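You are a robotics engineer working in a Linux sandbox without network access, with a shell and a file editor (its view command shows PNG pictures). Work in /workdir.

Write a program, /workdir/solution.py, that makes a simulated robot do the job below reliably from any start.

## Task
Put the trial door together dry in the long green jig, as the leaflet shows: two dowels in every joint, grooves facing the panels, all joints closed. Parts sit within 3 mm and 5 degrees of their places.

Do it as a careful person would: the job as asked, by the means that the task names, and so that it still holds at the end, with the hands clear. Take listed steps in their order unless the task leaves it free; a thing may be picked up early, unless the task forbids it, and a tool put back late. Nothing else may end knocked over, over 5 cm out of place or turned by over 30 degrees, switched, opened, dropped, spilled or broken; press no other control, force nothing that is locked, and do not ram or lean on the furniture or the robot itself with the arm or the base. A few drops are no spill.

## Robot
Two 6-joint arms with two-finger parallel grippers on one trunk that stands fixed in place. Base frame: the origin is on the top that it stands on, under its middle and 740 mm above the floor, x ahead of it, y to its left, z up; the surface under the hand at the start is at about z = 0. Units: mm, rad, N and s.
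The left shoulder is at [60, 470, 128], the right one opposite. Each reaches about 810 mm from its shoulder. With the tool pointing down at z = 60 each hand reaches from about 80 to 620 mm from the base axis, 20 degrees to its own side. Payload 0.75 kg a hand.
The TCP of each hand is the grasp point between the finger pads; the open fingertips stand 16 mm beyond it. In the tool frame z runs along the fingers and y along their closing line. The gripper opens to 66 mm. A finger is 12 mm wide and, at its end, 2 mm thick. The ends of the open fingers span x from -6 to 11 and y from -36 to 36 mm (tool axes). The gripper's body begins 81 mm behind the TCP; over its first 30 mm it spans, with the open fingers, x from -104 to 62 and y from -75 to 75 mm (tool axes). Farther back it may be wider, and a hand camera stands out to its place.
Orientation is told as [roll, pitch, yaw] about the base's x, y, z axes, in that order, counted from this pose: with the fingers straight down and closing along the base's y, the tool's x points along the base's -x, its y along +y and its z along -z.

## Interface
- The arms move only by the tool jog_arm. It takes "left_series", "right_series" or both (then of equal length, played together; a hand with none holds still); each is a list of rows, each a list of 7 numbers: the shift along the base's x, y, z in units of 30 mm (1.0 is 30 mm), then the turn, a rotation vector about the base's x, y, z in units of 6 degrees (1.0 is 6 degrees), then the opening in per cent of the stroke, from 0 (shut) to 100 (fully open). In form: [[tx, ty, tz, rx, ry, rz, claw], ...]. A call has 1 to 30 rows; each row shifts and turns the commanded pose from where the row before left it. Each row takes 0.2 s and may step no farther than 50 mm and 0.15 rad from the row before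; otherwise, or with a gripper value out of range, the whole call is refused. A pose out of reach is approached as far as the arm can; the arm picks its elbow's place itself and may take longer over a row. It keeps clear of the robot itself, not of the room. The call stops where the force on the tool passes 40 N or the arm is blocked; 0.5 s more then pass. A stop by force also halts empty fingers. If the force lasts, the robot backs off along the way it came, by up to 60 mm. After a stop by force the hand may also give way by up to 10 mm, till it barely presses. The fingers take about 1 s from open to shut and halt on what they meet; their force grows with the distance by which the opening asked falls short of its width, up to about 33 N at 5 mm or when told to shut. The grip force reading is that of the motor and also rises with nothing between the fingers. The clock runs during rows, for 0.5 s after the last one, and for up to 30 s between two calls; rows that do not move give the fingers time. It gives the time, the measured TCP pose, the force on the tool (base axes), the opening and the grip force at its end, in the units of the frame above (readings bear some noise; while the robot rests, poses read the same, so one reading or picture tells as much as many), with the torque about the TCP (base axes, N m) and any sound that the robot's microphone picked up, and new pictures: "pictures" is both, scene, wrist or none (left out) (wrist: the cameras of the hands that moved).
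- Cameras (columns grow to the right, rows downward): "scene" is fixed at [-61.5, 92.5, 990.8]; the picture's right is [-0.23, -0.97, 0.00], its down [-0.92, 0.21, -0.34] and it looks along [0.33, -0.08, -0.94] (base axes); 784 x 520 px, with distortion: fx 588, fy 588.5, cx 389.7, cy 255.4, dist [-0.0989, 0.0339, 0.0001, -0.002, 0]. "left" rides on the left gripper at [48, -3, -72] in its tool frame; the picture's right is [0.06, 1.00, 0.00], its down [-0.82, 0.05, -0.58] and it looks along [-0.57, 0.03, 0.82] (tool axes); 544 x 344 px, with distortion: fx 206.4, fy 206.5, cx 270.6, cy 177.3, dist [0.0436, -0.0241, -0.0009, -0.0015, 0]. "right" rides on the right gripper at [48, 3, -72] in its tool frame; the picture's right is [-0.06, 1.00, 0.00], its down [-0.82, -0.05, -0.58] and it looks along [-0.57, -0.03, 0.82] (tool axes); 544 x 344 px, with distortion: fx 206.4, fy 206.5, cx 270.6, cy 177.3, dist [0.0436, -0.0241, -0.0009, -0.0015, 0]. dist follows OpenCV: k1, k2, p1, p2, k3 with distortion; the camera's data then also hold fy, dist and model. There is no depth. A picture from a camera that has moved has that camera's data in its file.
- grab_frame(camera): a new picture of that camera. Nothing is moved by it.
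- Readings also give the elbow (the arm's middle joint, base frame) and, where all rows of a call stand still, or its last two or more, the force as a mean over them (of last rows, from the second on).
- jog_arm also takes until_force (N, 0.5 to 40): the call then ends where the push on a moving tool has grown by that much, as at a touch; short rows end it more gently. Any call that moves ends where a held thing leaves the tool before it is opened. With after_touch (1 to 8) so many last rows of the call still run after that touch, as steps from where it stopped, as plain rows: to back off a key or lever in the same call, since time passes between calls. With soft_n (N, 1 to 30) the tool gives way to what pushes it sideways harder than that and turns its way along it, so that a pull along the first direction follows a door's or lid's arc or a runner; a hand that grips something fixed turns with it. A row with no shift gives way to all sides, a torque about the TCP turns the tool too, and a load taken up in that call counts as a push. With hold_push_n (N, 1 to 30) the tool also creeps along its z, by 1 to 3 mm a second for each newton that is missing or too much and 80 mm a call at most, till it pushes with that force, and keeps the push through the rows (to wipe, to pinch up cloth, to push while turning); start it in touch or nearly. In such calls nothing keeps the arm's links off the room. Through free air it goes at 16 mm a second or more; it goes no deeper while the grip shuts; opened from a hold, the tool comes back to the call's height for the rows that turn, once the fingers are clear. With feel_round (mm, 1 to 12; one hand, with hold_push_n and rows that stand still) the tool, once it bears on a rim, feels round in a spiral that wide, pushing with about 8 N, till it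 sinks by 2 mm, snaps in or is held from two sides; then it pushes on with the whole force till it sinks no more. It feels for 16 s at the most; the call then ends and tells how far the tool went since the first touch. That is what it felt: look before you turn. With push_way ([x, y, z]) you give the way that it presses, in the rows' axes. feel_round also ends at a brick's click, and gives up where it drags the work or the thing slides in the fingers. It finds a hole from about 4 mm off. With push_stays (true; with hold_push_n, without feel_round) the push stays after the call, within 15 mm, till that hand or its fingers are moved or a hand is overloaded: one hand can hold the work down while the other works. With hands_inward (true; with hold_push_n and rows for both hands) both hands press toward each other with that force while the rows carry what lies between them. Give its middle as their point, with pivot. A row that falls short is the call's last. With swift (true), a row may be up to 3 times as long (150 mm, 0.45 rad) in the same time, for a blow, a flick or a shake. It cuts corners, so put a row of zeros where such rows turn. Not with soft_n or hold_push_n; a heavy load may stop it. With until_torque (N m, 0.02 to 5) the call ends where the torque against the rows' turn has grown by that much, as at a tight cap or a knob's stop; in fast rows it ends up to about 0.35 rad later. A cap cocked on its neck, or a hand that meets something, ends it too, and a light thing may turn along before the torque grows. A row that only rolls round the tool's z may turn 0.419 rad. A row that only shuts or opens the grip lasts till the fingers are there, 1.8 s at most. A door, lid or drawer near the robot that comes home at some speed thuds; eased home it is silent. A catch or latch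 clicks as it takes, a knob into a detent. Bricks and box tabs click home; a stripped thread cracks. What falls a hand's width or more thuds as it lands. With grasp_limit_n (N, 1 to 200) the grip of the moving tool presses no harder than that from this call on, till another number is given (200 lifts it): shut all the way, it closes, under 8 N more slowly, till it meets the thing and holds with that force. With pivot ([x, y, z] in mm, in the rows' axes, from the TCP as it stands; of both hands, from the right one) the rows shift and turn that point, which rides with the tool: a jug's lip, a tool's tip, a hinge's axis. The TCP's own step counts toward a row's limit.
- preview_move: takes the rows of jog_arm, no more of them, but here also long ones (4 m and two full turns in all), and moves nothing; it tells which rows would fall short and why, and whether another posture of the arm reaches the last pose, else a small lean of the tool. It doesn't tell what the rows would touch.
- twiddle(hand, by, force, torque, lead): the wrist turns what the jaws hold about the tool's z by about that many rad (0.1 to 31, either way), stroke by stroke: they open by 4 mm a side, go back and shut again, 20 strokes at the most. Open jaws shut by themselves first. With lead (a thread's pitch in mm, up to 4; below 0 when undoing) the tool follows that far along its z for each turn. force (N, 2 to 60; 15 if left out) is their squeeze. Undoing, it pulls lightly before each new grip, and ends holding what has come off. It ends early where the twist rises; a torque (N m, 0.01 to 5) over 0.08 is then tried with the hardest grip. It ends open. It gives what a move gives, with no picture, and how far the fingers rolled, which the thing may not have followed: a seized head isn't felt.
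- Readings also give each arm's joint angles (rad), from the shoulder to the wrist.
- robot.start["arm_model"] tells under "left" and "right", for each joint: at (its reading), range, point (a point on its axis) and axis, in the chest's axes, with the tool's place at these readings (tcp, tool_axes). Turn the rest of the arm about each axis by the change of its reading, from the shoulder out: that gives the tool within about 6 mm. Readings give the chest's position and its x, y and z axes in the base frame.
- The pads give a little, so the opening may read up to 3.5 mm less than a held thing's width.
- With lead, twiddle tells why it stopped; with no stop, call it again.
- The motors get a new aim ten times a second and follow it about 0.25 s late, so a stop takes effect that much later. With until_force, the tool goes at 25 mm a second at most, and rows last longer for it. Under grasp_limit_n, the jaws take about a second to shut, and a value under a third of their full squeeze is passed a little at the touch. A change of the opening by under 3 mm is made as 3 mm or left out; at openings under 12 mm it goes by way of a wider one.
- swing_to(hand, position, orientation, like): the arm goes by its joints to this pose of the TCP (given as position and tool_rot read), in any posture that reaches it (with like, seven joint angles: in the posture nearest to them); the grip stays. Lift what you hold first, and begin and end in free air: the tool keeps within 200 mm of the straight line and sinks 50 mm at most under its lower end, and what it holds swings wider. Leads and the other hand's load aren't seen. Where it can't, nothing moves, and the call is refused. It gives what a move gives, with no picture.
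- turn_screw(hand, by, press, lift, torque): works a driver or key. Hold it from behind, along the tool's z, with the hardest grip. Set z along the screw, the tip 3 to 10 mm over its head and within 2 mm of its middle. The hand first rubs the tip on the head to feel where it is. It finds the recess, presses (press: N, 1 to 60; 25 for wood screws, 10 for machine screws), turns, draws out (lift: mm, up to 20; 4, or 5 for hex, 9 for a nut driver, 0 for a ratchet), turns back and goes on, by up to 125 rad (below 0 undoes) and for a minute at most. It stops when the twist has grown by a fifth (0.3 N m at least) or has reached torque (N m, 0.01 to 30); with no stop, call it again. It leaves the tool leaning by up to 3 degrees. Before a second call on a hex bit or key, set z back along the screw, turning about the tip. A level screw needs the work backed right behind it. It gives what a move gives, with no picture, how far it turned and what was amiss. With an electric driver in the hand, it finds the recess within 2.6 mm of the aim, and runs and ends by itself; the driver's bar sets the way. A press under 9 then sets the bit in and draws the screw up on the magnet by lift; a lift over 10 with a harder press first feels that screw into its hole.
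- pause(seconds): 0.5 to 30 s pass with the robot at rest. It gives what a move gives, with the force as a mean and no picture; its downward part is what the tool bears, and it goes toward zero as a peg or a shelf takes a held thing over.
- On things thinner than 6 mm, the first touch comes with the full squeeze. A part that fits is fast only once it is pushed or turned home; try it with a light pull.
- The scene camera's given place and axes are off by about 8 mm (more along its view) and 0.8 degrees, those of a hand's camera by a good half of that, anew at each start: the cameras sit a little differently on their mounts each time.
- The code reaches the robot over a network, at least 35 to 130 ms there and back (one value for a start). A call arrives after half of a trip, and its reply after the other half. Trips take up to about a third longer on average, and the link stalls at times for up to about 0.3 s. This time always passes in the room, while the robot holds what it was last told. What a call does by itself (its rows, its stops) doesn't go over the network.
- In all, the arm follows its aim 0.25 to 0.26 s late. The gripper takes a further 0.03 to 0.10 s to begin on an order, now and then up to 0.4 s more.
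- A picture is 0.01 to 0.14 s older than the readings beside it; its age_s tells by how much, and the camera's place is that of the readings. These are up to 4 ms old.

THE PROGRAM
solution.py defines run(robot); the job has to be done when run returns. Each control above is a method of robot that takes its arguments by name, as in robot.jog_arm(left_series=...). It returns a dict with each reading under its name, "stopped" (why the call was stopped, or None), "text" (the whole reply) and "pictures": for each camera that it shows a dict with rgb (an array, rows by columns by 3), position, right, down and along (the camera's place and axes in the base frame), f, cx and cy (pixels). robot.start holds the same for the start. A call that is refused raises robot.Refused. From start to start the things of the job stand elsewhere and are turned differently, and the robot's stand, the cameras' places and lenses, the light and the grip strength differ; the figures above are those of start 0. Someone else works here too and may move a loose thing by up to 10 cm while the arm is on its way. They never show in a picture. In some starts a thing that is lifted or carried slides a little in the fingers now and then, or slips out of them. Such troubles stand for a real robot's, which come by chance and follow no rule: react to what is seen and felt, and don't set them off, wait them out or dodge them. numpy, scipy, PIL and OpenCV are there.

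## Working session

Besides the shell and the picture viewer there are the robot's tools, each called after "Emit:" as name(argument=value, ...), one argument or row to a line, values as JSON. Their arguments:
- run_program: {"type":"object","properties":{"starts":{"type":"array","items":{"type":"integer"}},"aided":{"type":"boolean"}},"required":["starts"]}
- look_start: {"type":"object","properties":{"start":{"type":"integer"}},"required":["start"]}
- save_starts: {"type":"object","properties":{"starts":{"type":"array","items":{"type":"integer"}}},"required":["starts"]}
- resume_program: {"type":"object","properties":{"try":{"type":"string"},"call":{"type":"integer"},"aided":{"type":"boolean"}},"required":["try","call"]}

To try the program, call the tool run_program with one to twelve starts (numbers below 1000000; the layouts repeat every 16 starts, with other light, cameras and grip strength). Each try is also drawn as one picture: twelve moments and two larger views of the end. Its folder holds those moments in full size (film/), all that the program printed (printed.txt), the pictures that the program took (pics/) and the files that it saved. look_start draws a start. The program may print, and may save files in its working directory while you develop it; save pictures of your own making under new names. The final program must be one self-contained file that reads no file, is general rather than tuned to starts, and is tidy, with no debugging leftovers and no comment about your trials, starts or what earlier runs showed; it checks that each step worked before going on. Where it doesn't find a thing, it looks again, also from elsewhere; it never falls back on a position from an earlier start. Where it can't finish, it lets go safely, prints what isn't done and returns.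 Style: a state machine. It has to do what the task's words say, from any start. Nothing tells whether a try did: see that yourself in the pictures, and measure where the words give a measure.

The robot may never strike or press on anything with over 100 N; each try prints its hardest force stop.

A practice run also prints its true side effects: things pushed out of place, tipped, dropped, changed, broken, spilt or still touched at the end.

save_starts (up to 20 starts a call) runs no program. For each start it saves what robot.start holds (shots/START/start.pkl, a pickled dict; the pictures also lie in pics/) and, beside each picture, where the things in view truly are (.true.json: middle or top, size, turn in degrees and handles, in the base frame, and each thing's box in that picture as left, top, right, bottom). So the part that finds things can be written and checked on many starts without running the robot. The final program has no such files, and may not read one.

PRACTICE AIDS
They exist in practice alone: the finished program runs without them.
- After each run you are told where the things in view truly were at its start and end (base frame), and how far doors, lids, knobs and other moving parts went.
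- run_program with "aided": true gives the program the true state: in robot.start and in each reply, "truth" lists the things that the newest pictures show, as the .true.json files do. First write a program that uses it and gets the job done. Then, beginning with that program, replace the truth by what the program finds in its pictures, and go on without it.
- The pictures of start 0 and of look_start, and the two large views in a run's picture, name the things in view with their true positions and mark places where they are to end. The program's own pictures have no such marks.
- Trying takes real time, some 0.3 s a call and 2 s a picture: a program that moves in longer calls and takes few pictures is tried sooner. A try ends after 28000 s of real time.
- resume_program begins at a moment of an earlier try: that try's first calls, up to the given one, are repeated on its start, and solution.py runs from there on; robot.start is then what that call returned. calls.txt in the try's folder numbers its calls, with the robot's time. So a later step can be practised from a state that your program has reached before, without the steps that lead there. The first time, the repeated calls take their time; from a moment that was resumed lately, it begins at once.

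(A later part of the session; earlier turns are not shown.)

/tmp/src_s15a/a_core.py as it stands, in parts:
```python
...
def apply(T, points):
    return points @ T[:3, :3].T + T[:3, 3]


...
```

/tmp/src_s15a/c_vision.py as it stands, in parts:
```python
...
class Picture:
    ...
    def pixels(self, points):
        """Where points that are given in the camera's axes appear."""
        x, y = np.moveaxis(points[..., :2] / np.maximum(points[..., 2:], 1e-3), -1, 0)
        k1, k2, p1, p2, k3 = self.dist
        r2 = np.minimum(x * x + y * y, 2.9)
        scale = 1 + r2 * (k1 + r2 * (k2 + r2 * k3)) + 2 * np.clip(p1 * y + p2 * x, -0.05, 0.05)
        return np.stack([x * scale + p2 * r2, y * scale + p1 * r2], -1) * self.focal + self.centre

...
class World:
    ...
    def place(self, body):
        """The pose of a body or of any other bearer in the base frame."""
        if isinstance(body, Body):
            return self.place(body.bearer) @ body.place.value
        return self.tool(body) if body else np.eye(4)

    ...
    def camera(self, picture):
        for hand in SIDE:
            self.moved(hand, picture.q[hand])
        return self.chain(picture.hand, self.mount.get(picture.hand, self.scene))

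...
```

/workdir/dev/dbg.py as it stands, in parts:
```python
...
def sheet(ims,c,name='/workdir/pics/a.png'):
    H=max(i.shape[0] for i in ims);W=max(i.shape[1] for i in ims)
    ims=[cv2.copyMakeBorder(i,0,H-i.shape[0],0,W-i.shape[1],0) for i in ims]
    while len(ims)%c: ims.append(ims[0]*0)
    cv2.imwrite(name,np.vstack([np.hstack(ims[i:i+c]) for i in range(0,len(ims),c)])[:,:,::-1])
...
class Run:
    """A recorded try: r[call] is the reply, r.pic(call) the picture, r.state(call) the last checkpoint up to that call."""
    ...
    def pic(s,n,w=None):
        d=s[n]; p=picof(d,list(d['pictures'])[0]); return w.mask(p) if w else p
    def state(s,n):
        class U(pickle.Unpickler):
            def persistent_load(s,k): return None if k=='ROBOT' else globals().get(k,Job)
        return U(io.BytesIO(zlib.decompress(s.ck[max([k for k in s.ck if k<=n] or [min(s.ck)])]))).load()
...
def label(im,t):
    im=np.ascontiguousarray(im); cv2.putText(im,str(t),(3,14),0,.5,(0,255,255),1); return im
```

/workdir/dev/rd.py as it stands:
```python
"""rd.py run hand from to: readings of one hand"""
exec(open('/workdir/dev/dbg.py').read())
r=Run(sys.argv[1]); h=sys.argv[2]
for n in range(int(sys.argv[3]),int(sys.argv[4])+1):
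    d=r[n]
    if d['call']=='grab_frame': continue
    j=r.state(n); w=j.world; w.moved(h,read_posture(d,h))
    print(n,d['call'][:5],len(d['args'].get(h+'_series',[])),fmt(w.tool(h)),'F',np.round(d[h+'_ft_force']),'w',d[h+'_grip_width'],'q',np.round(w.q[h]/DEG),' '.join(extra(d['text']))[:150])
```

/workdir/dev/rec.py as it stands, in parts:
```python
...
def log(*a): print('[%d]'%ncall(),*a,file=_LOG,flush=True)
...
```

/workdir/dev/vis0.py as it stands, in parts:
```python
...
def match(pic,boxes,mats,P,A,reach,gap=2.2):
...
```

```bash
cd /workdir && grep "^045 59" /tmp/inhand.txt; python3 dev/rd.py 045_start59 right 243 261; python3 dev/rd.py 045_start59 right 288 307;  cat dev/seen.py
```

```text
045 59 90 under left l 0 -0.19 1.21 12.22 -0.15 -0.76 11.38 -0.23 -0.12 12.85 -0.21 -0.07 13.02
045 59 131 under left l 0 0.24 0.42 12.2 0.27 -0.35 12.25 0.26 -0.22 12.34 0.25 -0.23 12.34
045 59 169 under muntin l 0 -0.27 0.13 12.44 -0.19 -0.87 11.88 -0.21 -0.51 12.42 -0.22 -0.55 12.37
045 59 209 under muntin l 0 -0.18 -0.4 12.49 -0.12 -1.18 12.51 -0.13 -1.12 12.72 -0.25 -0.96 12.77
045 59 246 under right r 0 0.54 -0.57 13.38 0.55 0.33 12.29 0.59 0.24 12.09 0.6 0.1 12.21
045 59 291 under right r 0 0.39 -0.16 12.45 0.39 -0.16 12.45 0.45 0.31 11.99 0.42 0.54 11.9
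243 jog_a 7 [317.  -87.5  93. ] [179.57  -2.96 -90.39] F [-3. -4.  2.] w 4.5 q [ 57.  25.  81.  -3.  75. -31.] 
244 jog_a 7 [317.1 -87.5  92.9] [179.56  -2.96 -90.38] F [-2. -4.  8.] w 4.5 q [ 57.  25.  81.  -3.  74. -31.] 
245 jog_a 7 [317.4 -87.4  92.7] [179.57  -2.95 -90.39] F [ 1.  2. 15.] w 4.5 q [ 57.  26.  81.  -3.  74. -31.] 
246 swing 0 [317.2 -87.3  92.8] [179.59  -2.97 -90.41] F [-1. -1.  4.] w 4.5 q [ 57.  26.  81.  -3.  75. -31.] 
247 jog_a 3 [316.9 -87.2  92.9] [179.57  -2.96 -90.41] F [-2. -1. -1.] w 19.6 q [ 57.  26.  81.  -3.  75. -31.] 
248 jog_a 6 [316.7 -87.  113.6] [179.58  -2.91 -90.38] F [-0.  1. -4.] w 19.6 q [ 57.  24.  79.  -3.  78. -31.] 
249 jog_a 3 [317.  -87.1 114.3] [179.64  -2.93 -90.38] F [ 0.  1. -4.] w 0.0 q [ 57.  24.  79.  -3.  78. -31.] 
250 jog_a 5 [315.5 -86.9 105.7] [179.95   0.09 -90.15] F [ 5.  8. -0.] w 0.0 q [ 57.  23.  83.  -1.  73. -32.] 
251 jog_a 4 [316.  -86.7 107. ] [-179.77    0.31  -90.15] F [ 2.  3. -2.] w 0.0 q [ 57.  23.  83.  -2.  73. -32.] 
252 jog_a 5 [315.8 -86.4 105.1] [-179.78    0.08  -90.15] F [-2. -5.  3.] w 0.0 q [ 57.  23.  83.  -2.  73. -32.] 
253 jog_a 29 [316.2 -86.5 103.7] [-179.86   -0.02  -90.16] F [-4. -6. 11.] w 0.0 q [ 57.  23.  83.  -2.  73. -32.] 
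254 jog_a 29 [315.  -86.2 100.1] [179.55  -0.47 -90.13] F [-3. -5. 14.] w 0.0 q [ 57.  24.  83.  -1.  73. -32.] 
255 jog_a 29 [315.1 -86.4  93.8] [179.12  -0.97 -89.95] F [ 0.  0. 17.] w 0.0 q [ 57.  24.  83.  -1.  73. -33.] 
256 jog_a 29 [316.2 -85.1  92.4] [179.14  -0.94 -90.07] F [-1. -2. 22.] w 0.0 q [ 57.  25.  82.  -1.  73. -32.] 
257 jog_a 29 [316.2 -85.2  92.1] [179.    -1.12 -89.93] F [-1. -1. 21.] w 0.0 q [ 57.  25.  82.  -1.  73. -33.] 
258 jog_a 7 [316.2 -85.1  92.2] [179.    -1.07 -89.84] F [-1.  0. 14.] w 0.0 q [ 57.  25.  82.  -1.  73. -33.] 
259 swing 0 [315.8 -85.   92.3] [178.96  -1.11 -89.83] F [-1. -1.  1.] w 0.0 q [ 57.  25.  82.  -1.  73. -33.] 
260 jog_a 6 [315.8 -84.6  99.7] [179.42  -0.36 -89.84] F [ 2.  4. -3.] w 0.0 q [ 57.  24.  82.  -1.  73. -33.] 
261 jog_a 5 [316.4 -83.6 112.7] [179.3   -0.5  -89.79] F [ 1.  1. -5.] w 0.0 q [ 57.  24.  80.  -1.  76. -33.] 
288 jog_a 7 [ 317.4 -105.4   94.9] [179.6   -0.29 -90.4 ] F [-1. -1.  4.] w 4.5 q [ 55.  21.  88.  -1.  70. -34.] 
289 jog_a 7 [ 317.1 -105.4   94.3] [179.51  -0.2  -90.41] F [-4. -5.  6.] w 4.5 q [ 55.  21.  88.  -1.  70. -34.] 
290 jog_a 7 [ 317.1 -105.3   93.9] [179.4   -0.29 -90.41] F [-1. -3. 11.] w 4.5 q [ 55.  21.  88.  -1.  70. -34.] 
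291 swing 0 [ 317.1 -105.4   94. ] [179.37  -0.27 -90.49] F [-1. -1.  3.] w 4.5 q [ 55.  21.  88.  -1.  70. -34.] 
292 jog_a 3 [ 316.9 -105.1   94. ] [179.31  -0.17 -90.49] F [-0. -0. -1.] w 19.6 q [ 55.  21.  88.  -1.  70. -34.] 
293 jog_a 5 [ 316.7 -104.6  114.8] [179.3   -0.03 -90.42] F [-1.  2. -3.] w 19.6 q [ 55.  20.  85.  -1.  73. -34.] 
294 jog_a 3 [ 316.8 -104.6  115.6] [179.39   0.   -90.42] F [ 2.  2. -3.] w 0.0 q [ 55.  20.  85.  -1.  73. -34.] 
295 jog_a 5 [ 316.1 -108.   106.5] [179.82  -0.04 -90.27] F [6. 7. 0.] w 0.0 q [ 55.  20.  88.  -1.  71. -34.] 
296 jog_a 4 [ 317.3 -106.6  106.7] [-179.85    0.38  -89.98] F [ 1.  2. -0.] w 0.0 q [ 55.  20.  88.  -1.  71. -34.] 
297 jog_a 4 [ 316.6 -108.5  106.4] [179.93  -0.21 -89.87] F [-2. -3. -2.] w 0.0 q [ 55.  20.  88.  -2.  71. -34.] 
298 jog_a 4 [ 316.5 -107.6  106.6] [-179.96   -0.01  -89.77] F [-2. -4. -2.] w 0.0 q [ 55.  20.  88.  -2.  71. -34.] 
299 jog_a 5 [ 316.4 -107.9  104.4] [179.78  -0.22 -89.85] F [-3. -5.  3.] w 0.0 q [ 55.  20.  88.  -2.  71. -34.] 
300 jog_a 29 [ 315.6 -107.3  101. ] [179.5   -0.41 -89.86] F [-5. -5.  7.] w 0.0 q [ 55.  20.  88.  -1.  71. -34.] 
301 jog_a 29 [ 315.9 -107.7   94.9] [179.21  -1.1  -89.69] F [ 0. -0. 13.] w 0.0 q [ 55.  21.  88.  -2.  71. -34.] 
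302 jog_a 29 [ 315.9 -107.6   92. ] [178.88  -1.48 -89.68] F [-3. -3. 15.] w 0.0 q [ 55.  22.  87.  -2.  71. -34.] 
303 jog_a 29 [ 316.4 -107.2   92.1] [179.11  -1.48 -89.69] F [-4. -5. 20.] w 0.0 q [ 55.  22.  87.  -2.  71. -34.] 
304 jog_a 7 [ 316.4 -107.1   92.3] [179.12  -1.49 -89.69] F [-1. -1. 13.] w 0.0 q [ 55.  22.  87.  -2.  71. -34.] 
305 swing 0 [ 316.4 -107.    92.4] [179.12  -1.48 -89.69] F [-0. -0.  3.] w 0.0 q [ 55.  22.  87.  -2.  71. -34.] 
306 jog_a 6 [ 316.7 -106.6   99.7] [179.67  -0.71 -89.58] F [ 1.  4. -2.] w 0.0 q [ 55.  21.  87.  -2.  71. -34.] 
307 jog_a 5 [ 316.8 -106.6  112.5] [179.69  -0.62 -89.65] F [ 1.  1. -4.] w 0.0 q [ 55.  20.  86.  -2.  73. -34.] 
"""seen.py run from to: the held part's pose against its seat after each look, with the pinch point's and the grip's roll"""
exec(open('/workdir/dev/dbg.py').read())
r=Run(sys.argv[1]); P=set(r.pics()); a,b=map(int,sys.argv[2:4])
for n in sorted(r.ck):
    if not a<=n<=b or n not in P: continue
    j=r.state(n); w=j.world
    if not j.holding(): continue
    g=difference(j.piece.grip@j.part.place.value,np.eye(4))
    nb=' '.join('%s%s'%(p.name[:7],np.r_[(w.place(p.body)-j.seat(p))[:3,3],apply(w.place(p.body)-j.seat(p),180*Z)[:2]].round(1)) for p in j.done if p.body in j.neighbours() and p.shape not in (DOWEL,LOWER_RAIL))
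    print(n,j.state[:5],fd(j.miss(j.seat())),'pinch',j.miss(j.seat(),j.pinch())[:2].round(1),'slip %.1f'%(g[3]/DEG),nb)
```

```bash
cd /workdir && cat > /tmp/p2.py <<'E'
exec(open('/workdir/dev/dbg.py').read())
import re
ims=[]
for name in sys.argv[1:]:
    r=Run(name); ns=[int(m[1]) for l in open(f'/workdir/runs/{name}/log.txt') if (m:=re.match(r'\[(\d+)\] CHECKPOINT (slide|poise) right stile',l)) and (m[2]=='slide')]
    for n in ns[:1]+ns[2:5]:
        j=r.state(n); w=j.world; p=r.pic(n-1,w); cam=w.camera(p)[0]; V=inv(cam)@w.place(j.done[0].body)
        y,z=np.meshgrid(np.arange(-130,-174,-1/8),np.arange(72,38,-1/8)); sp=p.pixels(apply(V,np.stack([0*y,y,z],-1)))
        im=cv2.remap(p.rgb,np.float32(sp),None,cv2.INTER_CUBIC); im=np.uint8(np.clip((im-im.mean((0,1)))*2.2+128,0,255))
        for yy in (12,32): im[::6,yy*8]=(255,0,255)
        ims.append(label(im,name[-2:]+' %d'%n))
sheet(ims,4)
E
python3 /tmp/p2.py 045_start59 045_start49 045_start53 045_start54 045_start55 045_start56 045_start60 041_start40 041_start37
```

```text
(no output)
```

View /workdir/pics/a.png

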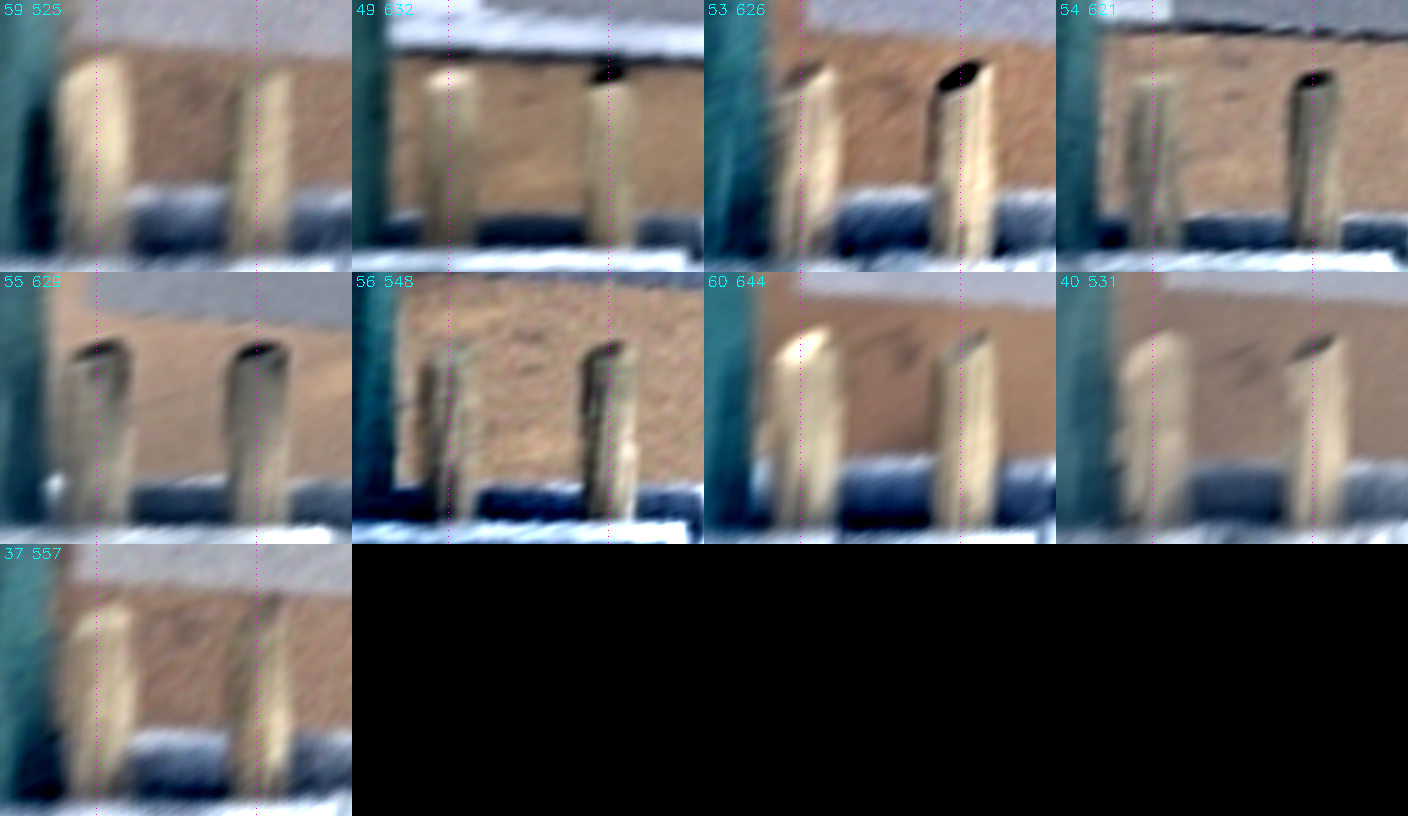

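```bash
cd /workdir && wc -l src/*.py && cat src/f_job.py | head -520
```

```text
   163 src/a_core.py
   162 src/b_shapes.py
   384 src/c_vision.py
   122 src/d_find.py
   295 src/e_motion.py
   835 src/f_job.py
  1961 total

# ----------------------------------------------------------------------------------- the job

HOME = {"left": pose((350, 460, 300), pointing(-45)), "right": pose((340, -540, 300), pointing(60))}
SLIDE_HEIGHT = {STILE: 27.0, MUNTIN: 27.0, PANEL: 36.0}  # at which a part passes over the dowels to its neighbour
APPROACH = 13.0  # the gap up to which a part is carried before it is aimed by sight
ENGAGED = 3.3  # how far aside from its seat a part may be with the panel still in the groove

# How far a part is likely to shift and turn, in its own axes: in the fingers between two looks, and off its seat.
HELD_PLAY = np.array([0.003, 0.12, 0.2, 0.003, 1e-4, 1e-4])
RACKED_PLAY = (0.2, 0.2, 0.3, 0.005, 0.005, 1e-4)
SEATED_PLAY = {LOWER_RAIL: (0.2, 0.5, 0.05, 1e-4, 1e-4, 3e-4), DOWEL: (0.1, 0.1, 0.5, 0.01, 0.01, 1e-4),
               STILE: (0.15, 0.15, 0.25, 0.005, 0.008, 0.004), MUNTIN: (0.15, 0.15, 0.25, 0.005, 0.008, 0.004),
               PANEL: (0.3, 1, 0.4, 0.003, 0.008, 0.003), UPPER_RAIL: (1.2, 0.6, 0.8, 0.004, 0.008, 0.004)}

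# The state that mends it when a state goes wrong, and how often a state is entered for one piece at the most.
REMEDIES = {"take_stock": "survey", "choose": "search", "reach": "search", "grasp": "let_go", "hoist": "carry",
            "slide": "back_off", "zip": "back_off", "poise": "back_off", "lower": "lift", "thread": "lift",
            "push": "lift", "press": "revisit", "check": "regrip", "regrip": "let_go", "straighten": "let_go",
            "give_up": "withdraw", "withdraw": "retire", "retire": "report"}
PATIENCE = {"zip": 12, "back_off": 12, "poise": 30, "lower": 30, "lift": 30, "check": 14}

# Where the left hand looks round from, counted from the jig's middle, with heading and tilt.  The right mirrors it.
OUTLOOKS = (((-40, 170, 260), 0, 0), ((60, 290, 290), -90, 0), ((-10, 170, 270), 50, 0), ((-80, 130, 140), 0, 20),
            ((-30, 150, 120), -70, 0), ((0, 170, 200), -90, 30), ((110, 190, 260), -20, 0))


class Piece:
    """A place in the door: what goes there, on which piece it sits and where, and which hand puts it there."""

    def __init__(self, name, shape, hand, support, seat, sideways=0):
        self.name, self.shape, self.hand, self.support, self.seat = name, shape, hand, support, seat
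        self.sideways = sideways  # it is slid in from its own +y (1) or -y (-1), so that groove and panel meet
        self.body = self.grip = None
        self.entry = {LOWER_RAIL: JIG_TOP - JIG_FLOOR, PANEL: GROOVE_DEEP, UPPER_RAIL: DOWEL_LONG - UPRIGHT_BORE,
                      DOWEL: support and support.shape.size[2] - seat[2, 3]}.get(shape, DOWEL_LONG - RAIL_BORE)

    def dowel_in(self, *shapes):
        return self.shape is DOWEL and self.support.shape in shapes


def next_aim(misses, spread):
    """The offset from its seat at which a part is likeliest to enter, after it has not at these."""
    offsets = np.mgrid[-16:17, -16:17, -8:9].reshape(3, -1).T * np.divide(spread, 4)
    odds = (1 + norm(offsets / spread, axis=1) ** 2 / 3) ** -2.5
    for miss in misses:
        odds *= 1 - 0.85 * np.exp(-norm(offsets - miss, axis=1) ** 2 / 1.5)
    return offsets[odds.argmax()]


def leaflet(jig, offset):
    """The pieces in the leaflet's order.  Where that is free, it suits a jig that stands so far to the left."""
    rail = Piece("bottom rail", LOWER_RAIL, "left", jig, pose(JIG_FLOOR * Z))
    groove = RAIL_HIGH - GROOVE_DEEP
    filling = [Piece("right stile", STILE, "left", rail, pose((0, JOINTS[2], RAIL_HIGH))),
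               Piece("right panel", PANEL, "right", rail, pose((0, JOINTS[2] / 2, groove))),
               Piece("muntin", MUNTIN, "left", rail, pose((0, JOINTS[1], RAIL_HIGH))),
               Piece("left panel", PANEL, "right", rail, pose((0, JOINTS[0] / 2, groove))),
               Piece("left stile", STILE, "left", rail, pose((0, JOINTS[0], RAIL_HIGH)) @ HALF_TURN)]
    lower, upper = [], []
    for upright in filling[::-2]:
        for y in sorted(upright.seat[1, 3] + HOLES, key=lambda y: abs(offset + y)):
            bore, hand = pose((0, y, RAIL_HIGH)), "left" if offset + y > 0 else "right"
            lower.append(Piece("dowel under the " + upright.name, DOWEL, hand, rail, raised(bore, -RAIL_BORE)))
            upper.append(Piece("dowel in the " + upright.name, DOWEL, hand, upright,
                               inv(upright.seat) @ raised(bore, UPRIGHT_LONG - UPRIGHT_BORE)))
    top = Piece("top rail", UPPER_RAIL, "right", rail, pose((RAIL_HIGH + UPRIGHT_LONG) * Z))
    way = -1 if offset > 25 else 1
    for piece in filling[::way][1:]:
        piece.sideways = way * round(piece.seat[1, 1])
    return [rail, *lower, *filling[::way], *upper, top]


class Job:
    """The state machine.  Each state is a method that returns the name of the next one."""

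    def __init__(self, robot):
        self.rig = Rig(robot)
        self.world = self.rig.world
        self.state, self.trouble, self.visits = "survey", None, Counter()
        self.todo, self.done, self.misses, self.pictures, self.watched = [], [], [], [], {}
        self.jig = self.rack = self.piece = self.part = self.source = self.hand = None

    def run(self):
        while self.state:
            self.visits[self.state] += 1
            if self.visits[self.state] > PATIENCE.get(self.state, 7):
                self.state = "give_up"
            if self.state != 'take_stock': save(self, '%s %s t=%.0f' % (self.state, self.piece and self.piece.name, self.rig.reply['time_s']))
            try:
                self.state = getattr(self, self.state)()
            except (Trouble, self.rig.robot.Refused) as trouble:
                log('TROUBLE', self.state, trouble)
                lost = self.holding() and not self.pinched()
                self.state, self.trouble = "let_go" if lost else REMEDIES.get(self.state, self.state), str(trouble)

    # -- looking

    def outlooks(self, hand):
        """The poses to look round from; each time that they are used again they differ."""
        middle, side = self.world.place(self.jig)[:3, 3] * (1, 1, 0), SIDE[hand]
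        again = (0, 1, -1)[(self.visits["survey"] + self.visits["search"] - 1) % 3]
        return [pose(middle + np.multiply(place, (1, side, 1)) + 15 * again * X, pointing((heading + 10 * again) * side, tilt))
                for place, heading, tilt in OUTLOOKS]

    def look(self, cameras, seated=()):
        """Takes pictures, and fits the jig, the rack and these seated bodies to them."""
        pictures = [self.rig.picture(camera) for camera in cameras]
        shares = [agreement(self.world, pictures, body) for body in (self.jig, self.rack)]
        shares += [self.refit(pictures, body) for body in seated]
        log('  look', np.round(shares, 2))
        return pictures

    def refit(self, pictures, body):
        """Fits a seated body, which may have been pushed a little.  Tells the share of its outline that is found."""
        spread, steady = np.divide(SEATED_PLAY[body.shape], 4), body.shape in (LOWER_RAIL, DOWEL)
        if body is not self.part and not steady:
            spread *= (1, 1, 0, 1, 1, 0.3) if body.shape is PANEL else (1, 0, 0, 0.1, 1, 0.1)
        return track(self.world, pictures, body, spread, steady=steady)

    def watch(self, hand, target, other_poses):
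        """Puts a hand's camera where it sees a point from the front, out of the other arm's way."""
        world, side = self.world, SIDE[hand]
        space = Space(self.rig, hand, other_poses=[world.tool(OTHER[hand]), *other_poses], opening=66.0)
        last, there = self.watched.get(hand, (np.inf, None))
        if norm(target - last) < 30 and span(world.tool(hand), there) < 15 and space.room(there) > 10:
            return
        views = product((180, 210, 250, 300, 360), (45, 33, 57, 22, 70, 12), (72, 60, 82, 48), (12, 21, 34))
        for distance, swing, slant, dip in sorted(views, key=lambda v: abs(np.subtract(v, (0, 45, 72, 0))) @ (1, 2, 2, 3)):
            heading = (swing - 90) * side
            sight, axes = pointing(heading, slant)[:, 2] * distance, pointing(heading, slant - dip)
            T = pose(target - sight - axes @ world.mount[hand].value[:3, 3], axes)
            if space.room(T, 5) > 20 and world.cast(target - sight, sight[None])[0][0] > 1 - 45 / distance:
                log('  watch', hand, distance, swing, slant, dip)
                self.rig.arms[hand].opening, self.watched[hand] = 66.0, (target, T)
                return self.rig.travel(hand, T)
        raise Trouble("there is no place to watch from")

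    def make_way(self, hand, poses):
        """Sends the other arm home if it is in the way of these poses."""
        other = OTHER[hand]
        if Space(self.rig, other, floor=0.0, ignore=self.world.bodies, other_poses=poses).room(self.world.tool(other)) < 15:
            self.rig.travel(other, HOME[other])

    # -- the piece in hand

    def seat(self, piece=None):
        piece = piece or self.piece
        return self.world.place(piece.support.body) @ piece.seat

    def ajar(self, aside, height, angle):
        """The part's pose so far aside from its seat and over it, with its top leaning away from its neighbour."""
        side = self.piece.sideways
        return self.seat() @ pose((0, side * aside, height)) @ turn(-angle * side * X, self.lip())

    def mouth(self):
        """The seat that the part is aimed at.  An upright's top is kept free; the top rail goes with the door's lean."""
        if self.piece.shape is not UPPER_RAIL:
            return self.ajar(0, 0.5, 1.5 * DEG) if self.piece.shape in UPRIGHTS else self.seat()
        leans = [apply(self.world.place(p.body) - self.seat(p), UPRIGHT_LONG * Z) for p in self.done if p.shape in UPRIGHTS]
        return pose(np.median(leans, 0) * X) @ self.seat()

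    def hover(self, gap):
        """The part's pose at a gap from where it first meets the door."""
        if self.piece.sideways:
            return self.ajar(gap + 4, SLIDE_HEIGHT[self.piece.shape] + 2, 3.5 * DEG)
        return self.ajar(0, self.piece.entry + gap, 0)

    def poised(self):
        """The pose from which the shoulder alone lowers the part to where it is likeliest to enter the door."""
        piece, way = self.piece, self.rig.effects(self.hand, self.in_tool())[:, 1]
        gap = np.clip(self.height() - piece.entry, 4, 5.5)
        sunk, half = 3.5 if piece.dowel_in(LOWER_RAIL) else 0.5, piece.shape.size[1] / 2
        guided = piece.sideways and piece.shape is not PANEL
        x, y, ends = next_aim(self.misses, (0.6, 1.3, 0.1) if guided else (1, 1, half / 250))
        aim = shifted(self.mouth(), np.array([x, y, piece.entry - sunk, 0, 0, ends / half]))
        aim = shifted(aim, way / way[2] * (gap + sunk))
        play = np.array([0, 2, 0, DEG, 0, 0]) * (piece.shape is PANEL)  # a panel is left as the groove holds it
        return shifted(aim, np.clip(difference(self.world.place(self.part), aim), -play, play))

    def lip(self):
        """The point of the part that first meets the door."""
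        return -self.piece.sideways * self.piece.shape.size[1] / 2 * Y

    def in_tool(self, point=(0, 0, 0)):
        return apply(self.part.place.value, point)

    def pinch(self):
        """The point of the part that lies between the fingers."""
        return apply(inv(self.world.place(self.part)) @ self.world.tool(self.hand), FINGERTIP - 7 * Z) * (0, 1, 1)

    def neighbours(self):
        """The seated bodies round the present piece's place, from the bottom up."""
        piece = self.piece
        return [p.body for p in self.done if p is not piece and (p.shape, piece.shape) != (DOWEL, DOWEL)
                and abs((inv(self.seat()) @ self.seat(p))[1, 3]) < (p.shape.size[1] + piece.shape.size[1]) / 2 + 20]

    def miss(self, goal, point=(0, 0, 0)):
        """By how much a point of the part, and its axes, are off a pose, in the jig's axes."""
        off = difference(self.world.place(self.part) @ pose(point), goal @ pose(point))
        return (off.reshape(2, 3) @ self.world.place(self.jig)[:3, :3]).ravel()

    def height(self):
        return self.miss(self.seat())[2]

    def aside(self, height=0.0):
        """How far the part's leading edge, at a height on it, is short of its place at its neighbour."""
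        return self.piece.sideways * apply(inv(self.seat()) @ self.world.place(self.part), height * Z)[1]

    def plumb(self):
        """The part's pose if it stood as high as it does in a door that is plumb."""
        support = self.piece.support
        return raised(self.seat(support) @ self.piece.seat if support.support else self.seat(), self.height())

    def lean(self):
        return self.miss(self.plumb(), self.piece.shape.size[2] * Z)[0]

    def holding(self):
        return self.part is not None and self.part.bearer == self.hand

    def pinched(self):
        return abs(self.rig.width(self.hand) - self.piece.shape.size[0] + 1) < 2.2

    def tool_for(self, place):
        return place @ inv(self.part.place.value)

    def look_at_door(self):
        """Fits the seated part and its neighbours, from both hands."""
        share = self.refit(self.look([OTHER[self.hand], self.hand], self.neighbours()), self.part)
        log('  look door', round(share, 2)); save(self)
        return share

    def look_at_load(self, slack=1.0, alone=False):
        """Fits the held part, which may have slid in the fingers."""
        if not self.pinched():
            raise Trouble("the part has left the hand")
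        pictures = self.look([self.hand]) if alone else self.look([OTHER[self.hand], self.hand], self.neighbours())
        share = track(self.world, pictures, self.part, slack * HELD_PLAY, self.pinch())
        log('  look load', round(share, 2)); save(self)
        if self.piece.shape is UPPER_RAIL: log('  tops', [apply(self.world.place(p.body) - self.seat(p), UPRIGHT_LONG * Z) for p in self.done if p.shape in (STILE, MUNTIN)])

    def nudge(self, goal, point, limits):
        """Moves the part unseen till it should be within limits of a pose."""
        for attempt in range(8):
            if (np.abs(self.miss(goal(), point)) < np.multiply(limits, 1 + 0.06 * attempt)).all():
                return
            self.rig.nudge(self.hand, self.tool_for(goal()), self.in_tool(point), limits)
            log('   nudge', fd(self.miss(goal(), point)))

    def settle(self, goal, point, leeway):
        """Moves the part till it is seen near a pose, which is reckoned anew after each look."""
        _, long, high = self.piece.shape.size
        limits = np.r_[leeway, 1.5, np.minimum((min(3 / long, 2.5 / high), 2.5 / high, 1.1 / long), 0.025)]
        for attempt in range(5):
            self.nudge(goal, point, limits)
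            self.look_at_load()
            log('  align', fd(self.miss(goal(), point)))
            if (np.abs(self.miss(goal(), point)) < limits * (1.2 + 0.15 * attempt)).all():
< truncated lines 267-274 >
...ace @ self.piece.grip, FINGERTIP, (0.8, 0.8, 1))
        rig.jaws(hand, 0.0)
        log('  width', rig.width(hand), rig.reply[hand + '_gripper_force'])
        if not self.pinched():
            raise Trouble("the fingers did not close on the part")
        held, pinch = inv(world.tool(hand)) @ world.place(self.part), self.pinch()
        held = turn(np.cross(held[:3, 0], Y * np.sign(held[1, 0])), apply(held, pinch)) @ held
        held[1, 3] -= apply(held, pinch)[1]
        world.put(self.part, hand, held, (0.3, 0.4, 0.4, 0.01, 0.01, 0.008), pinch)

    def grip_top(self):
        """Closes the fingers on the seated part's top, where it would be if the part stood plumb."""
        self.attend()
        top, place = self.piece.shape.size[2] * Z, self.plumb()
        axes = self.overhead(self.hand)[:3, :3]
        self.piece.grip = inv(place) @ pose(apply(place, top - 12 * Z), axes) @ pose(-FINGERTIP)
        self.rig.jaws(self.hand, min(self.piece.shape.size[0] + 20 + 2 * abs(self.lean()), 66))
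        self.rig.go(self.hand, raised(place @ self.piece.grip, 20), step=10)
        self.close_on(place)

    def choose_grip(self, hand, sources):
        """One of the part's poses, and a pose of the tool in its axes that suits it there and at its seat."""
        shape, side = self.piece.shape, SIDE[hand]
        places = self.hover(APPROACH), *(self.ajar(0, up, 0) for up in (9 * (shape in UPRIGHTS), SLIDE_HEIGHT.get(shape, 0)))
        space = Space(self.rig, hand, 5.0, [self.part], [HOME[OTHER[hand]]], shape.size[0] + 16)
        facing = HALF_TURN if self.seat()[0, 0] < 0 else np.eye(4)
        depths = {DOWEL: (11,), LOWER_RAIL: (13,), UPPER_RAIL: (20, 16, 12)}.get(shape, (28, 24, 20, 16, 12))
        offsets = [y for y in (0, 5, -5, 15, 30, 40, 46) if abs(y) < max(shape.size[1] / 2 - 12, 1)]
        best, least = (None, None), np.inf
        for depth, offset, tilt in product(depths, offsets, range(0, 63, 3)):
            cost = tilt + abs(offset) - depth
            grip = facing @ pose((0, offset * side, shape.size[2] - depth), pointing(-90 * side, tilt)) @ pose(-FINGERTIP)
            if cost >= least or (shape.distance(apply(grip, HAND_BALLS[:, :3])) < HAND_BALLS[:, 3] + 3).any():
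                continue
            cost += 2 * max(46 - min(inverse(hand, place @ grip)[2] for place in places) / DEG, 0)
            later = min(space.room(place @ grip, 7) for place in places)
            for source in sources:
                room = min(later, *(space.room(raised(source @ grip, up), 4) for up in (0, 25, 50)))
                if room > -1 and cost + 4 * max(5 - room, 0) < least:
                    best, least = (source, grip), cost + 4 * max(5 - room, 0)
                    log('  grip', hand, depth, offset, tilt, round(room, 1), round(inverse(hand, places[0] @ grip)[2] / DEG))
        return best

    # -- states

    def survey(self):
        """Finds the jig and the rack, and learns the arms' errors while the hands look round."""
        rig, world = self.rig, self.world
        for hand in SIDE:
            if world.tool(hand)[2, 3] < 280:
                rig.play({hand: [raised(rig.arms[hand].aim, up) for up in (20, 40, 60)]})
            rig.swing(hand, inverse(hand, HOME[hand]))
        pictures, world.bodies = [rig.picture(camera) for camera in ("scene", *SIDE)], []
        for shape, doubt in ((JIG, 5), (RACK, 30)):
            if not find_standing(world, pictures[:self.visits["survey"]], [shape], 1, (10, doubt, 3, 0.003, 0.003, 0.05)):
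                raise Trouble("the jig or the dowel rack is not seen")
        self.jig, self.rack = fixed = list(world.bodies)
        for body in fixed:
            if world.place(body)[0, 0] < 0:
                world.turn_about(body)
        place, self.rack.shape = world.place(self.jig), FULL_RACK
        world.put(self.rack, self.jig, inv(place) @ world.place(self.rack), (2, 10, 2, 0.003, 0.003, 0.01))
        world.put(self.jig, None, raised(place, -place[2, 3]), (18, 18, 2, 0.003, 0.003, 0.02))
        for outlooks in zip(*map(self.outlooks, SIDE)):
            rig.follow({hand: rig.line(hand, [outlook]) for hand, outlook in zip(SIDE, outlooks)})
            pictures += [rig.picture(hand) for hand in SIDE]
        for views in (pictures[3::2], pictures[4::2]):
            world.see_fingers(views[0])
            score = calibrate(world, [world.mask(view) for view in views], fixed)
            log('calibrated', round(score, 2))
            if score < 0.55:
                raise Trouble("a hand's camera does not find the jig")
        eye = world.scene.value[:3, 3]
        sights = [unit(T[:3, 3] - eye) for T in (place, world.place(self.jig))]
        world.scene.value = turn(np.cross(*sights), eye) @ world.scene.value
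        world.fade(world.scene, 0.0, np.diag(np.square([8, 8, 14, 0.012, 0.012, 0.012])))
        self.pictures = [world.mask(picture) for picture in pictures if picture.told[2, 3] > 300]

        def shift_rack(count):  # the row of dowels also fits a place or two along
            self.rack.place.value = self.rack.place.value @ pose(count * RACK_PITCH * Y)
            return agreement(world, self.pictures[1:], self.rack, need=np.inf), count

        shift = world.best_of(shift_rack, range(-2, 3))
        score = calibrate(world, pictures[:1], fixed)
        log('rack', shift, 'scene', round(score, 2))
        rig.take(rig.reply)
        return "take_stock"

    def take_stock(self):
        """Finds the parts, and tells the rails apart by their bores and the uprights by their grooves."""
        rig, world, pictures = self.rig, self.world, self.pictures
        rails = find_standing(world, pictures, [UPPER_RAIL, LOWER_RAIL], 2)
        uprights = find_standing(world, pictures, [ANY_UPRIGHT], 3)
        panels = find_standing(world, pictures, [PANEL], 2)
        if len(rails + uprights + panels) < 7:
            raise Trouble("not all parts are seen")
        floor = RAIL_HIGH - GROOVE_DEEP
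        bores = [min(shade(world, pictures, rail, [(0, y + d, floor) for d in HOLES], 8 * Y) for y in JOINTS)
                 for rail in rails]
        rails[int(np.argmin(bores))].shape = LOWER_RAIL
        rig.take(rig.reply)
        top = np.mean([apply(world.place(body), UPRIGHT_LONG * Z) for body in uprights], 0)
        for place, heading, tilt in (((0, -45, 50), 60, 0), ((0, 10, 50), -90, 25)):
            rig.travel("left", pose(top + place, pointing(heading, tilt)))
            pictures.append(rig.picture("left"))
            world.observe(pictures[-1], self.jig)
        world.bodies = [body for body in world.bodies if body not in uprights]
        uprights = find_standing(world, pictures, [ANY_UPRIGHT], 3)
        if len(uprights) < 3:
            raise Trouble("not all uprights are seen")
        ends = np.array([[shade(world, pictures, body, [(0, y, UPRIGHT_LONG - z) for z in range(10, 100, 10)], 4.5 * X)
                          for y in (WIDE / 2, -WIDE / 2)] for body in uprights])
        log('bores', np.round(bores, 2), 'ends', np.round(ends, 2).tolist())
        for body, (ahead, behind) in zip(uprights, ends):
            body.shape = MUNTIN if max(ahead, behind) == ends.max(1).min() else STILE
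            if behind < ahead:
                world.turn_about(body)
        rig.take(rig.reply)
        log('jig', fmt(world.place(self.jig)), [world.errors[h][0].value / DEG for h in SIDE])
        log('\n'.join('%s %s' % (b.shape.size, fmt(inv(world.place(self.jig)) @ world.place(b))) for b in world.bodies[1:]))
        self.rack.shape, self.pictures = RACK, []
        for y, *_ in FULL_RACK.pegs:
            world.add(DOWEL, pose((0, y, RACK_FLOOR)), RACKED_PLAY, self.rack)
        jig = Piece("jig", JIG, None, None, np.eye(4))
        jig.body = self.jig
        self.visits, self.todo = Counter(), leaflet(jig, world.place(self.jig)[1, 3])
        return "choose"

    def choose(self):
        """Picks the next piece, a part for it, and the way to grip that part."""
        world = self.world
        if not self.todo:
            return "retire"
        self.piece = piece = self.todo[0]
        self.part, self.hand = piece.body, piece.hand
        if piece.body:
            return "revisit"
        spare = [b for b in world.bodies if b.shape is piece.shape and b.bearer in (None, self.rack)]
        if not spare:
            return "search"
        self.part = max(spare, key=lambda b: world.place(b)[:3, 1] @ self.seat()[:3, 1] if piece.shape is STILE else
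                        world.place(b)[1, 3] * (SIDE[piece.hand] if piece.shape is DOWEL else 1))
        self.source = source = world.place(self.part)
        sources = [source] + [source @ HALF_TURN] * (piece.shape is not STILE)
        for hand in (piece.hand, OTHER[piece.hand]):
            source, piece.grip = self.choose_grip(hand, sources)
            if source is not None:
                if source is not sources[0]:
                    world.turn_about(self.part)
                self.source, self.hand, piece.hand = source, hand, hand
                return "reach"
        raise Trouble("there is no way to grip the part")

    def reach(self):
        """Brings the open hand over the part and looks at it from close by."""
        rig, world, hand, part, grip = self.rig, self.world, self.hand, self.part, self.piece.grip
        self.make_way(hand, [raised(world.place(part) @ grip, up) for up in (0, 60)] + [self.hover(APPROACH) @ grip])
        rig.arms[hand].opening = part.shape.size[0] + 16
        rig.travel(hand, raised(world.place(part) @ grip, 45))
        play = {DOWEL: (0.01, 0.01, 0.01, 1e-4, 1e-4, 0), PANEL: (0.5, 0.3, 0.3, 0.001, 0.004, 0.004)}
        share = track(world, self.look([hand]), part, play.get(part.shape, (0.3, 0.3, 0.05, 3e-4, 0.001, 0.002)))
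        log('  look part', round(share, 2)); save(self)
        if share < 0.55 and part.shape is not DOWEL:
            raise Trouble("the part is not where it was")
        return "grasp"

    def grasp(self):
        self.source = self.world.place(self.part)
        self.close_on(self.source)
        return "hoist"

    def hoist(self):
        """Lifts the part straight out of its holder, and clear of the leaflet."""
        rig, hand = self.rig, self.hand
        start, space = self.world.tool(hand), Space(rig, hand)
        for up in range(55, 200, 15):
            if space.gaps(raised(start, up))[:len(FIXTURES)].min() > 10 or space.room(raised(start, up + 15)) < -100:
                break
        rig.go(hand, raised(start, 36), step=6)
        rig.go(hand, raised(start, up))
        self.look_at_load(2, alone=True)
        log('  held', up, fd(difference(self.piece.grip @ self.part.place.value, np.eye(4))))
        return "carry"

    def carry(self):
        """Takes the part to the door, and the other hand to where it can watch."""
        poses = [self.tool_for(self.hover(APPROACH)), self.tool_for(self.seat()), *self.covering()[1:]]
        self.make_way(self.hand, poses)
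        self.rig.travel(self.hand, poses[0])
        self.rig.relax(self.hand)
        sight = -140 * SIDE[self.hand] * Y if self.piece.shape is UPPER_RAIL else self.lip() / 2
        self.watch(OTHER[self.hand], apply(self.hover(0), sight), poses)
        self.look_at_load(2)
        log('  held', fd(difference(self.piece.grip @ self.part.place.value, np.eye(4))))
        return "slide" if self.piece.sideways else "poise"

    def slide(self):
        """Slides the part's foot onto its neighbour, swaying till groove and panel meet."""
        self.settle(lambda: self.hover(5), self.lip(), (0.9, 1.5))
        self.shove(self.hover(-9), 0.25, 2.2 + self.visits["slide"])
        return "zip" if self.piece.shape is PANEL or self.aside() > 0.8 else "poise"

    def zip(self):
        """Works the part's foot on into the groove, and lets its top follow."""
        rig, hand, shape = self.rig, self.hand, self.piece.shape
        for attempt in range(3):
            foot, top = np.maximum(self.aside() - (5, 2), (-4.5, -1))
            self.shove(self.ajar(foot, SLIDE_HEIGHT[shape], (top - foot) / 150), 0.5, 0.8 + attempt + self.visits["zip"])
            if self.aside() < 0.8:
                break
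        if self.aside() > ENGAGED:
            raise Trouble("the panel does not find the groove")
        if shape is PANEL:
            rig.sweep(hand, rig.line(hand, [self.tool_for(self.ajar(0, GROOVE_DEEP + 5, 0))], step=1.5), self.in_tool())
        return "poise"

    def shove(self, goal, step, sway):
        """Moves the part slowly to a pose while its foot sways through the door, and looks how far it has got."""
        path = self.rig.line(self.hand, [self.tool_for(goal)], step)
        self.rig.sweep(self.hand, path, self.in_tool(self.lip()), (min(sway, 5.5), 0), pace=0.5)
        log('  slid blind', fd(self.miss(self.seat(), self.lip())), self.rig.force(self.hand))
        self.look_at_load(3)
        log('  slid', fd(self.miss(self.seat(), self.lip())), 'aside', round(self.aside(), 1), round(self.aside(150), 1))

    def poise(self):
        """Aims the part at its seat."""
        leeways = {LOWER_RAIL: (0.8, 0.8), UPPER_RAIL: (0.4, 0.6), PANEL: (0.9, 1.5), DOWEL: (0.4, 0.4)}
        self.settle(self.poised, 0 * Z, leeways.get(self.piece.shape, (0.5, 0.5)))
        return "lower"

    def lower(self):
        """Lowers the part onto the door, and bears on it and rocks it there to make it enter."""
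        rig, hand, piece = self.rig, self.hand, self.piece
        rig.sweep(hand, rig.sink(hand, self.in_tool(), self.height() - piece.entry + 3), self.in_tool())
        log('  lower', fd(self.miss(self.seat())), rig.force(hand))
        self.misses.append(self.miss(self.mouth())[[0, 1, 5]] * (1, 1, piece.shape.size[1] / 2))
        for sway, force in (((), 6), ((1.2, 1.2, DEG * (piece.shape is UPPER_RAIL)), 4.5)):
            rig.sweep(hand, rig.sink(hand, self.in_tool(), 0.5), self.in_tool(), sway, force)
            log('  lower', sway, fd(self.miss(self.seat())), rig.force(hand))
            if self.height() < piece.entry - 1.8:
                return "thread" if piece.shape is UPPER_RAIL else "push"
        raise Trouble("the part does not enter")

    def thread(self):
        """Moves the top rail to and fro along the door as it sinks, so that each pair of dowels meets its bores."""
        rig, hand, share = self.rig, self.hand, np.linspace(0, 1, 113)[1:]
        swings = np.sin(16 * np.pi * share) * np.interp(share, (0, 0.15, 0.7, 1), (2, 5.5, 5.5, 1))
        heights = self.height() + 1.5 - 9 * share**2
        goals = [self.tool_for(self.seat() @ pose((0, y, z))) for y, z in zip(swings, heights)]
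        rig.follow({hand: rig.line(hand, goals)})
        log('  threaded', fd(self.miss(self.seat())), rig.force(hand))
        rig.relax(hand)
        self.look_at_load(3)
        log('  seen', fd(self.miss(self.seat())))
        if not -3 < self.height() < self.piece.entry - 1.5:
```

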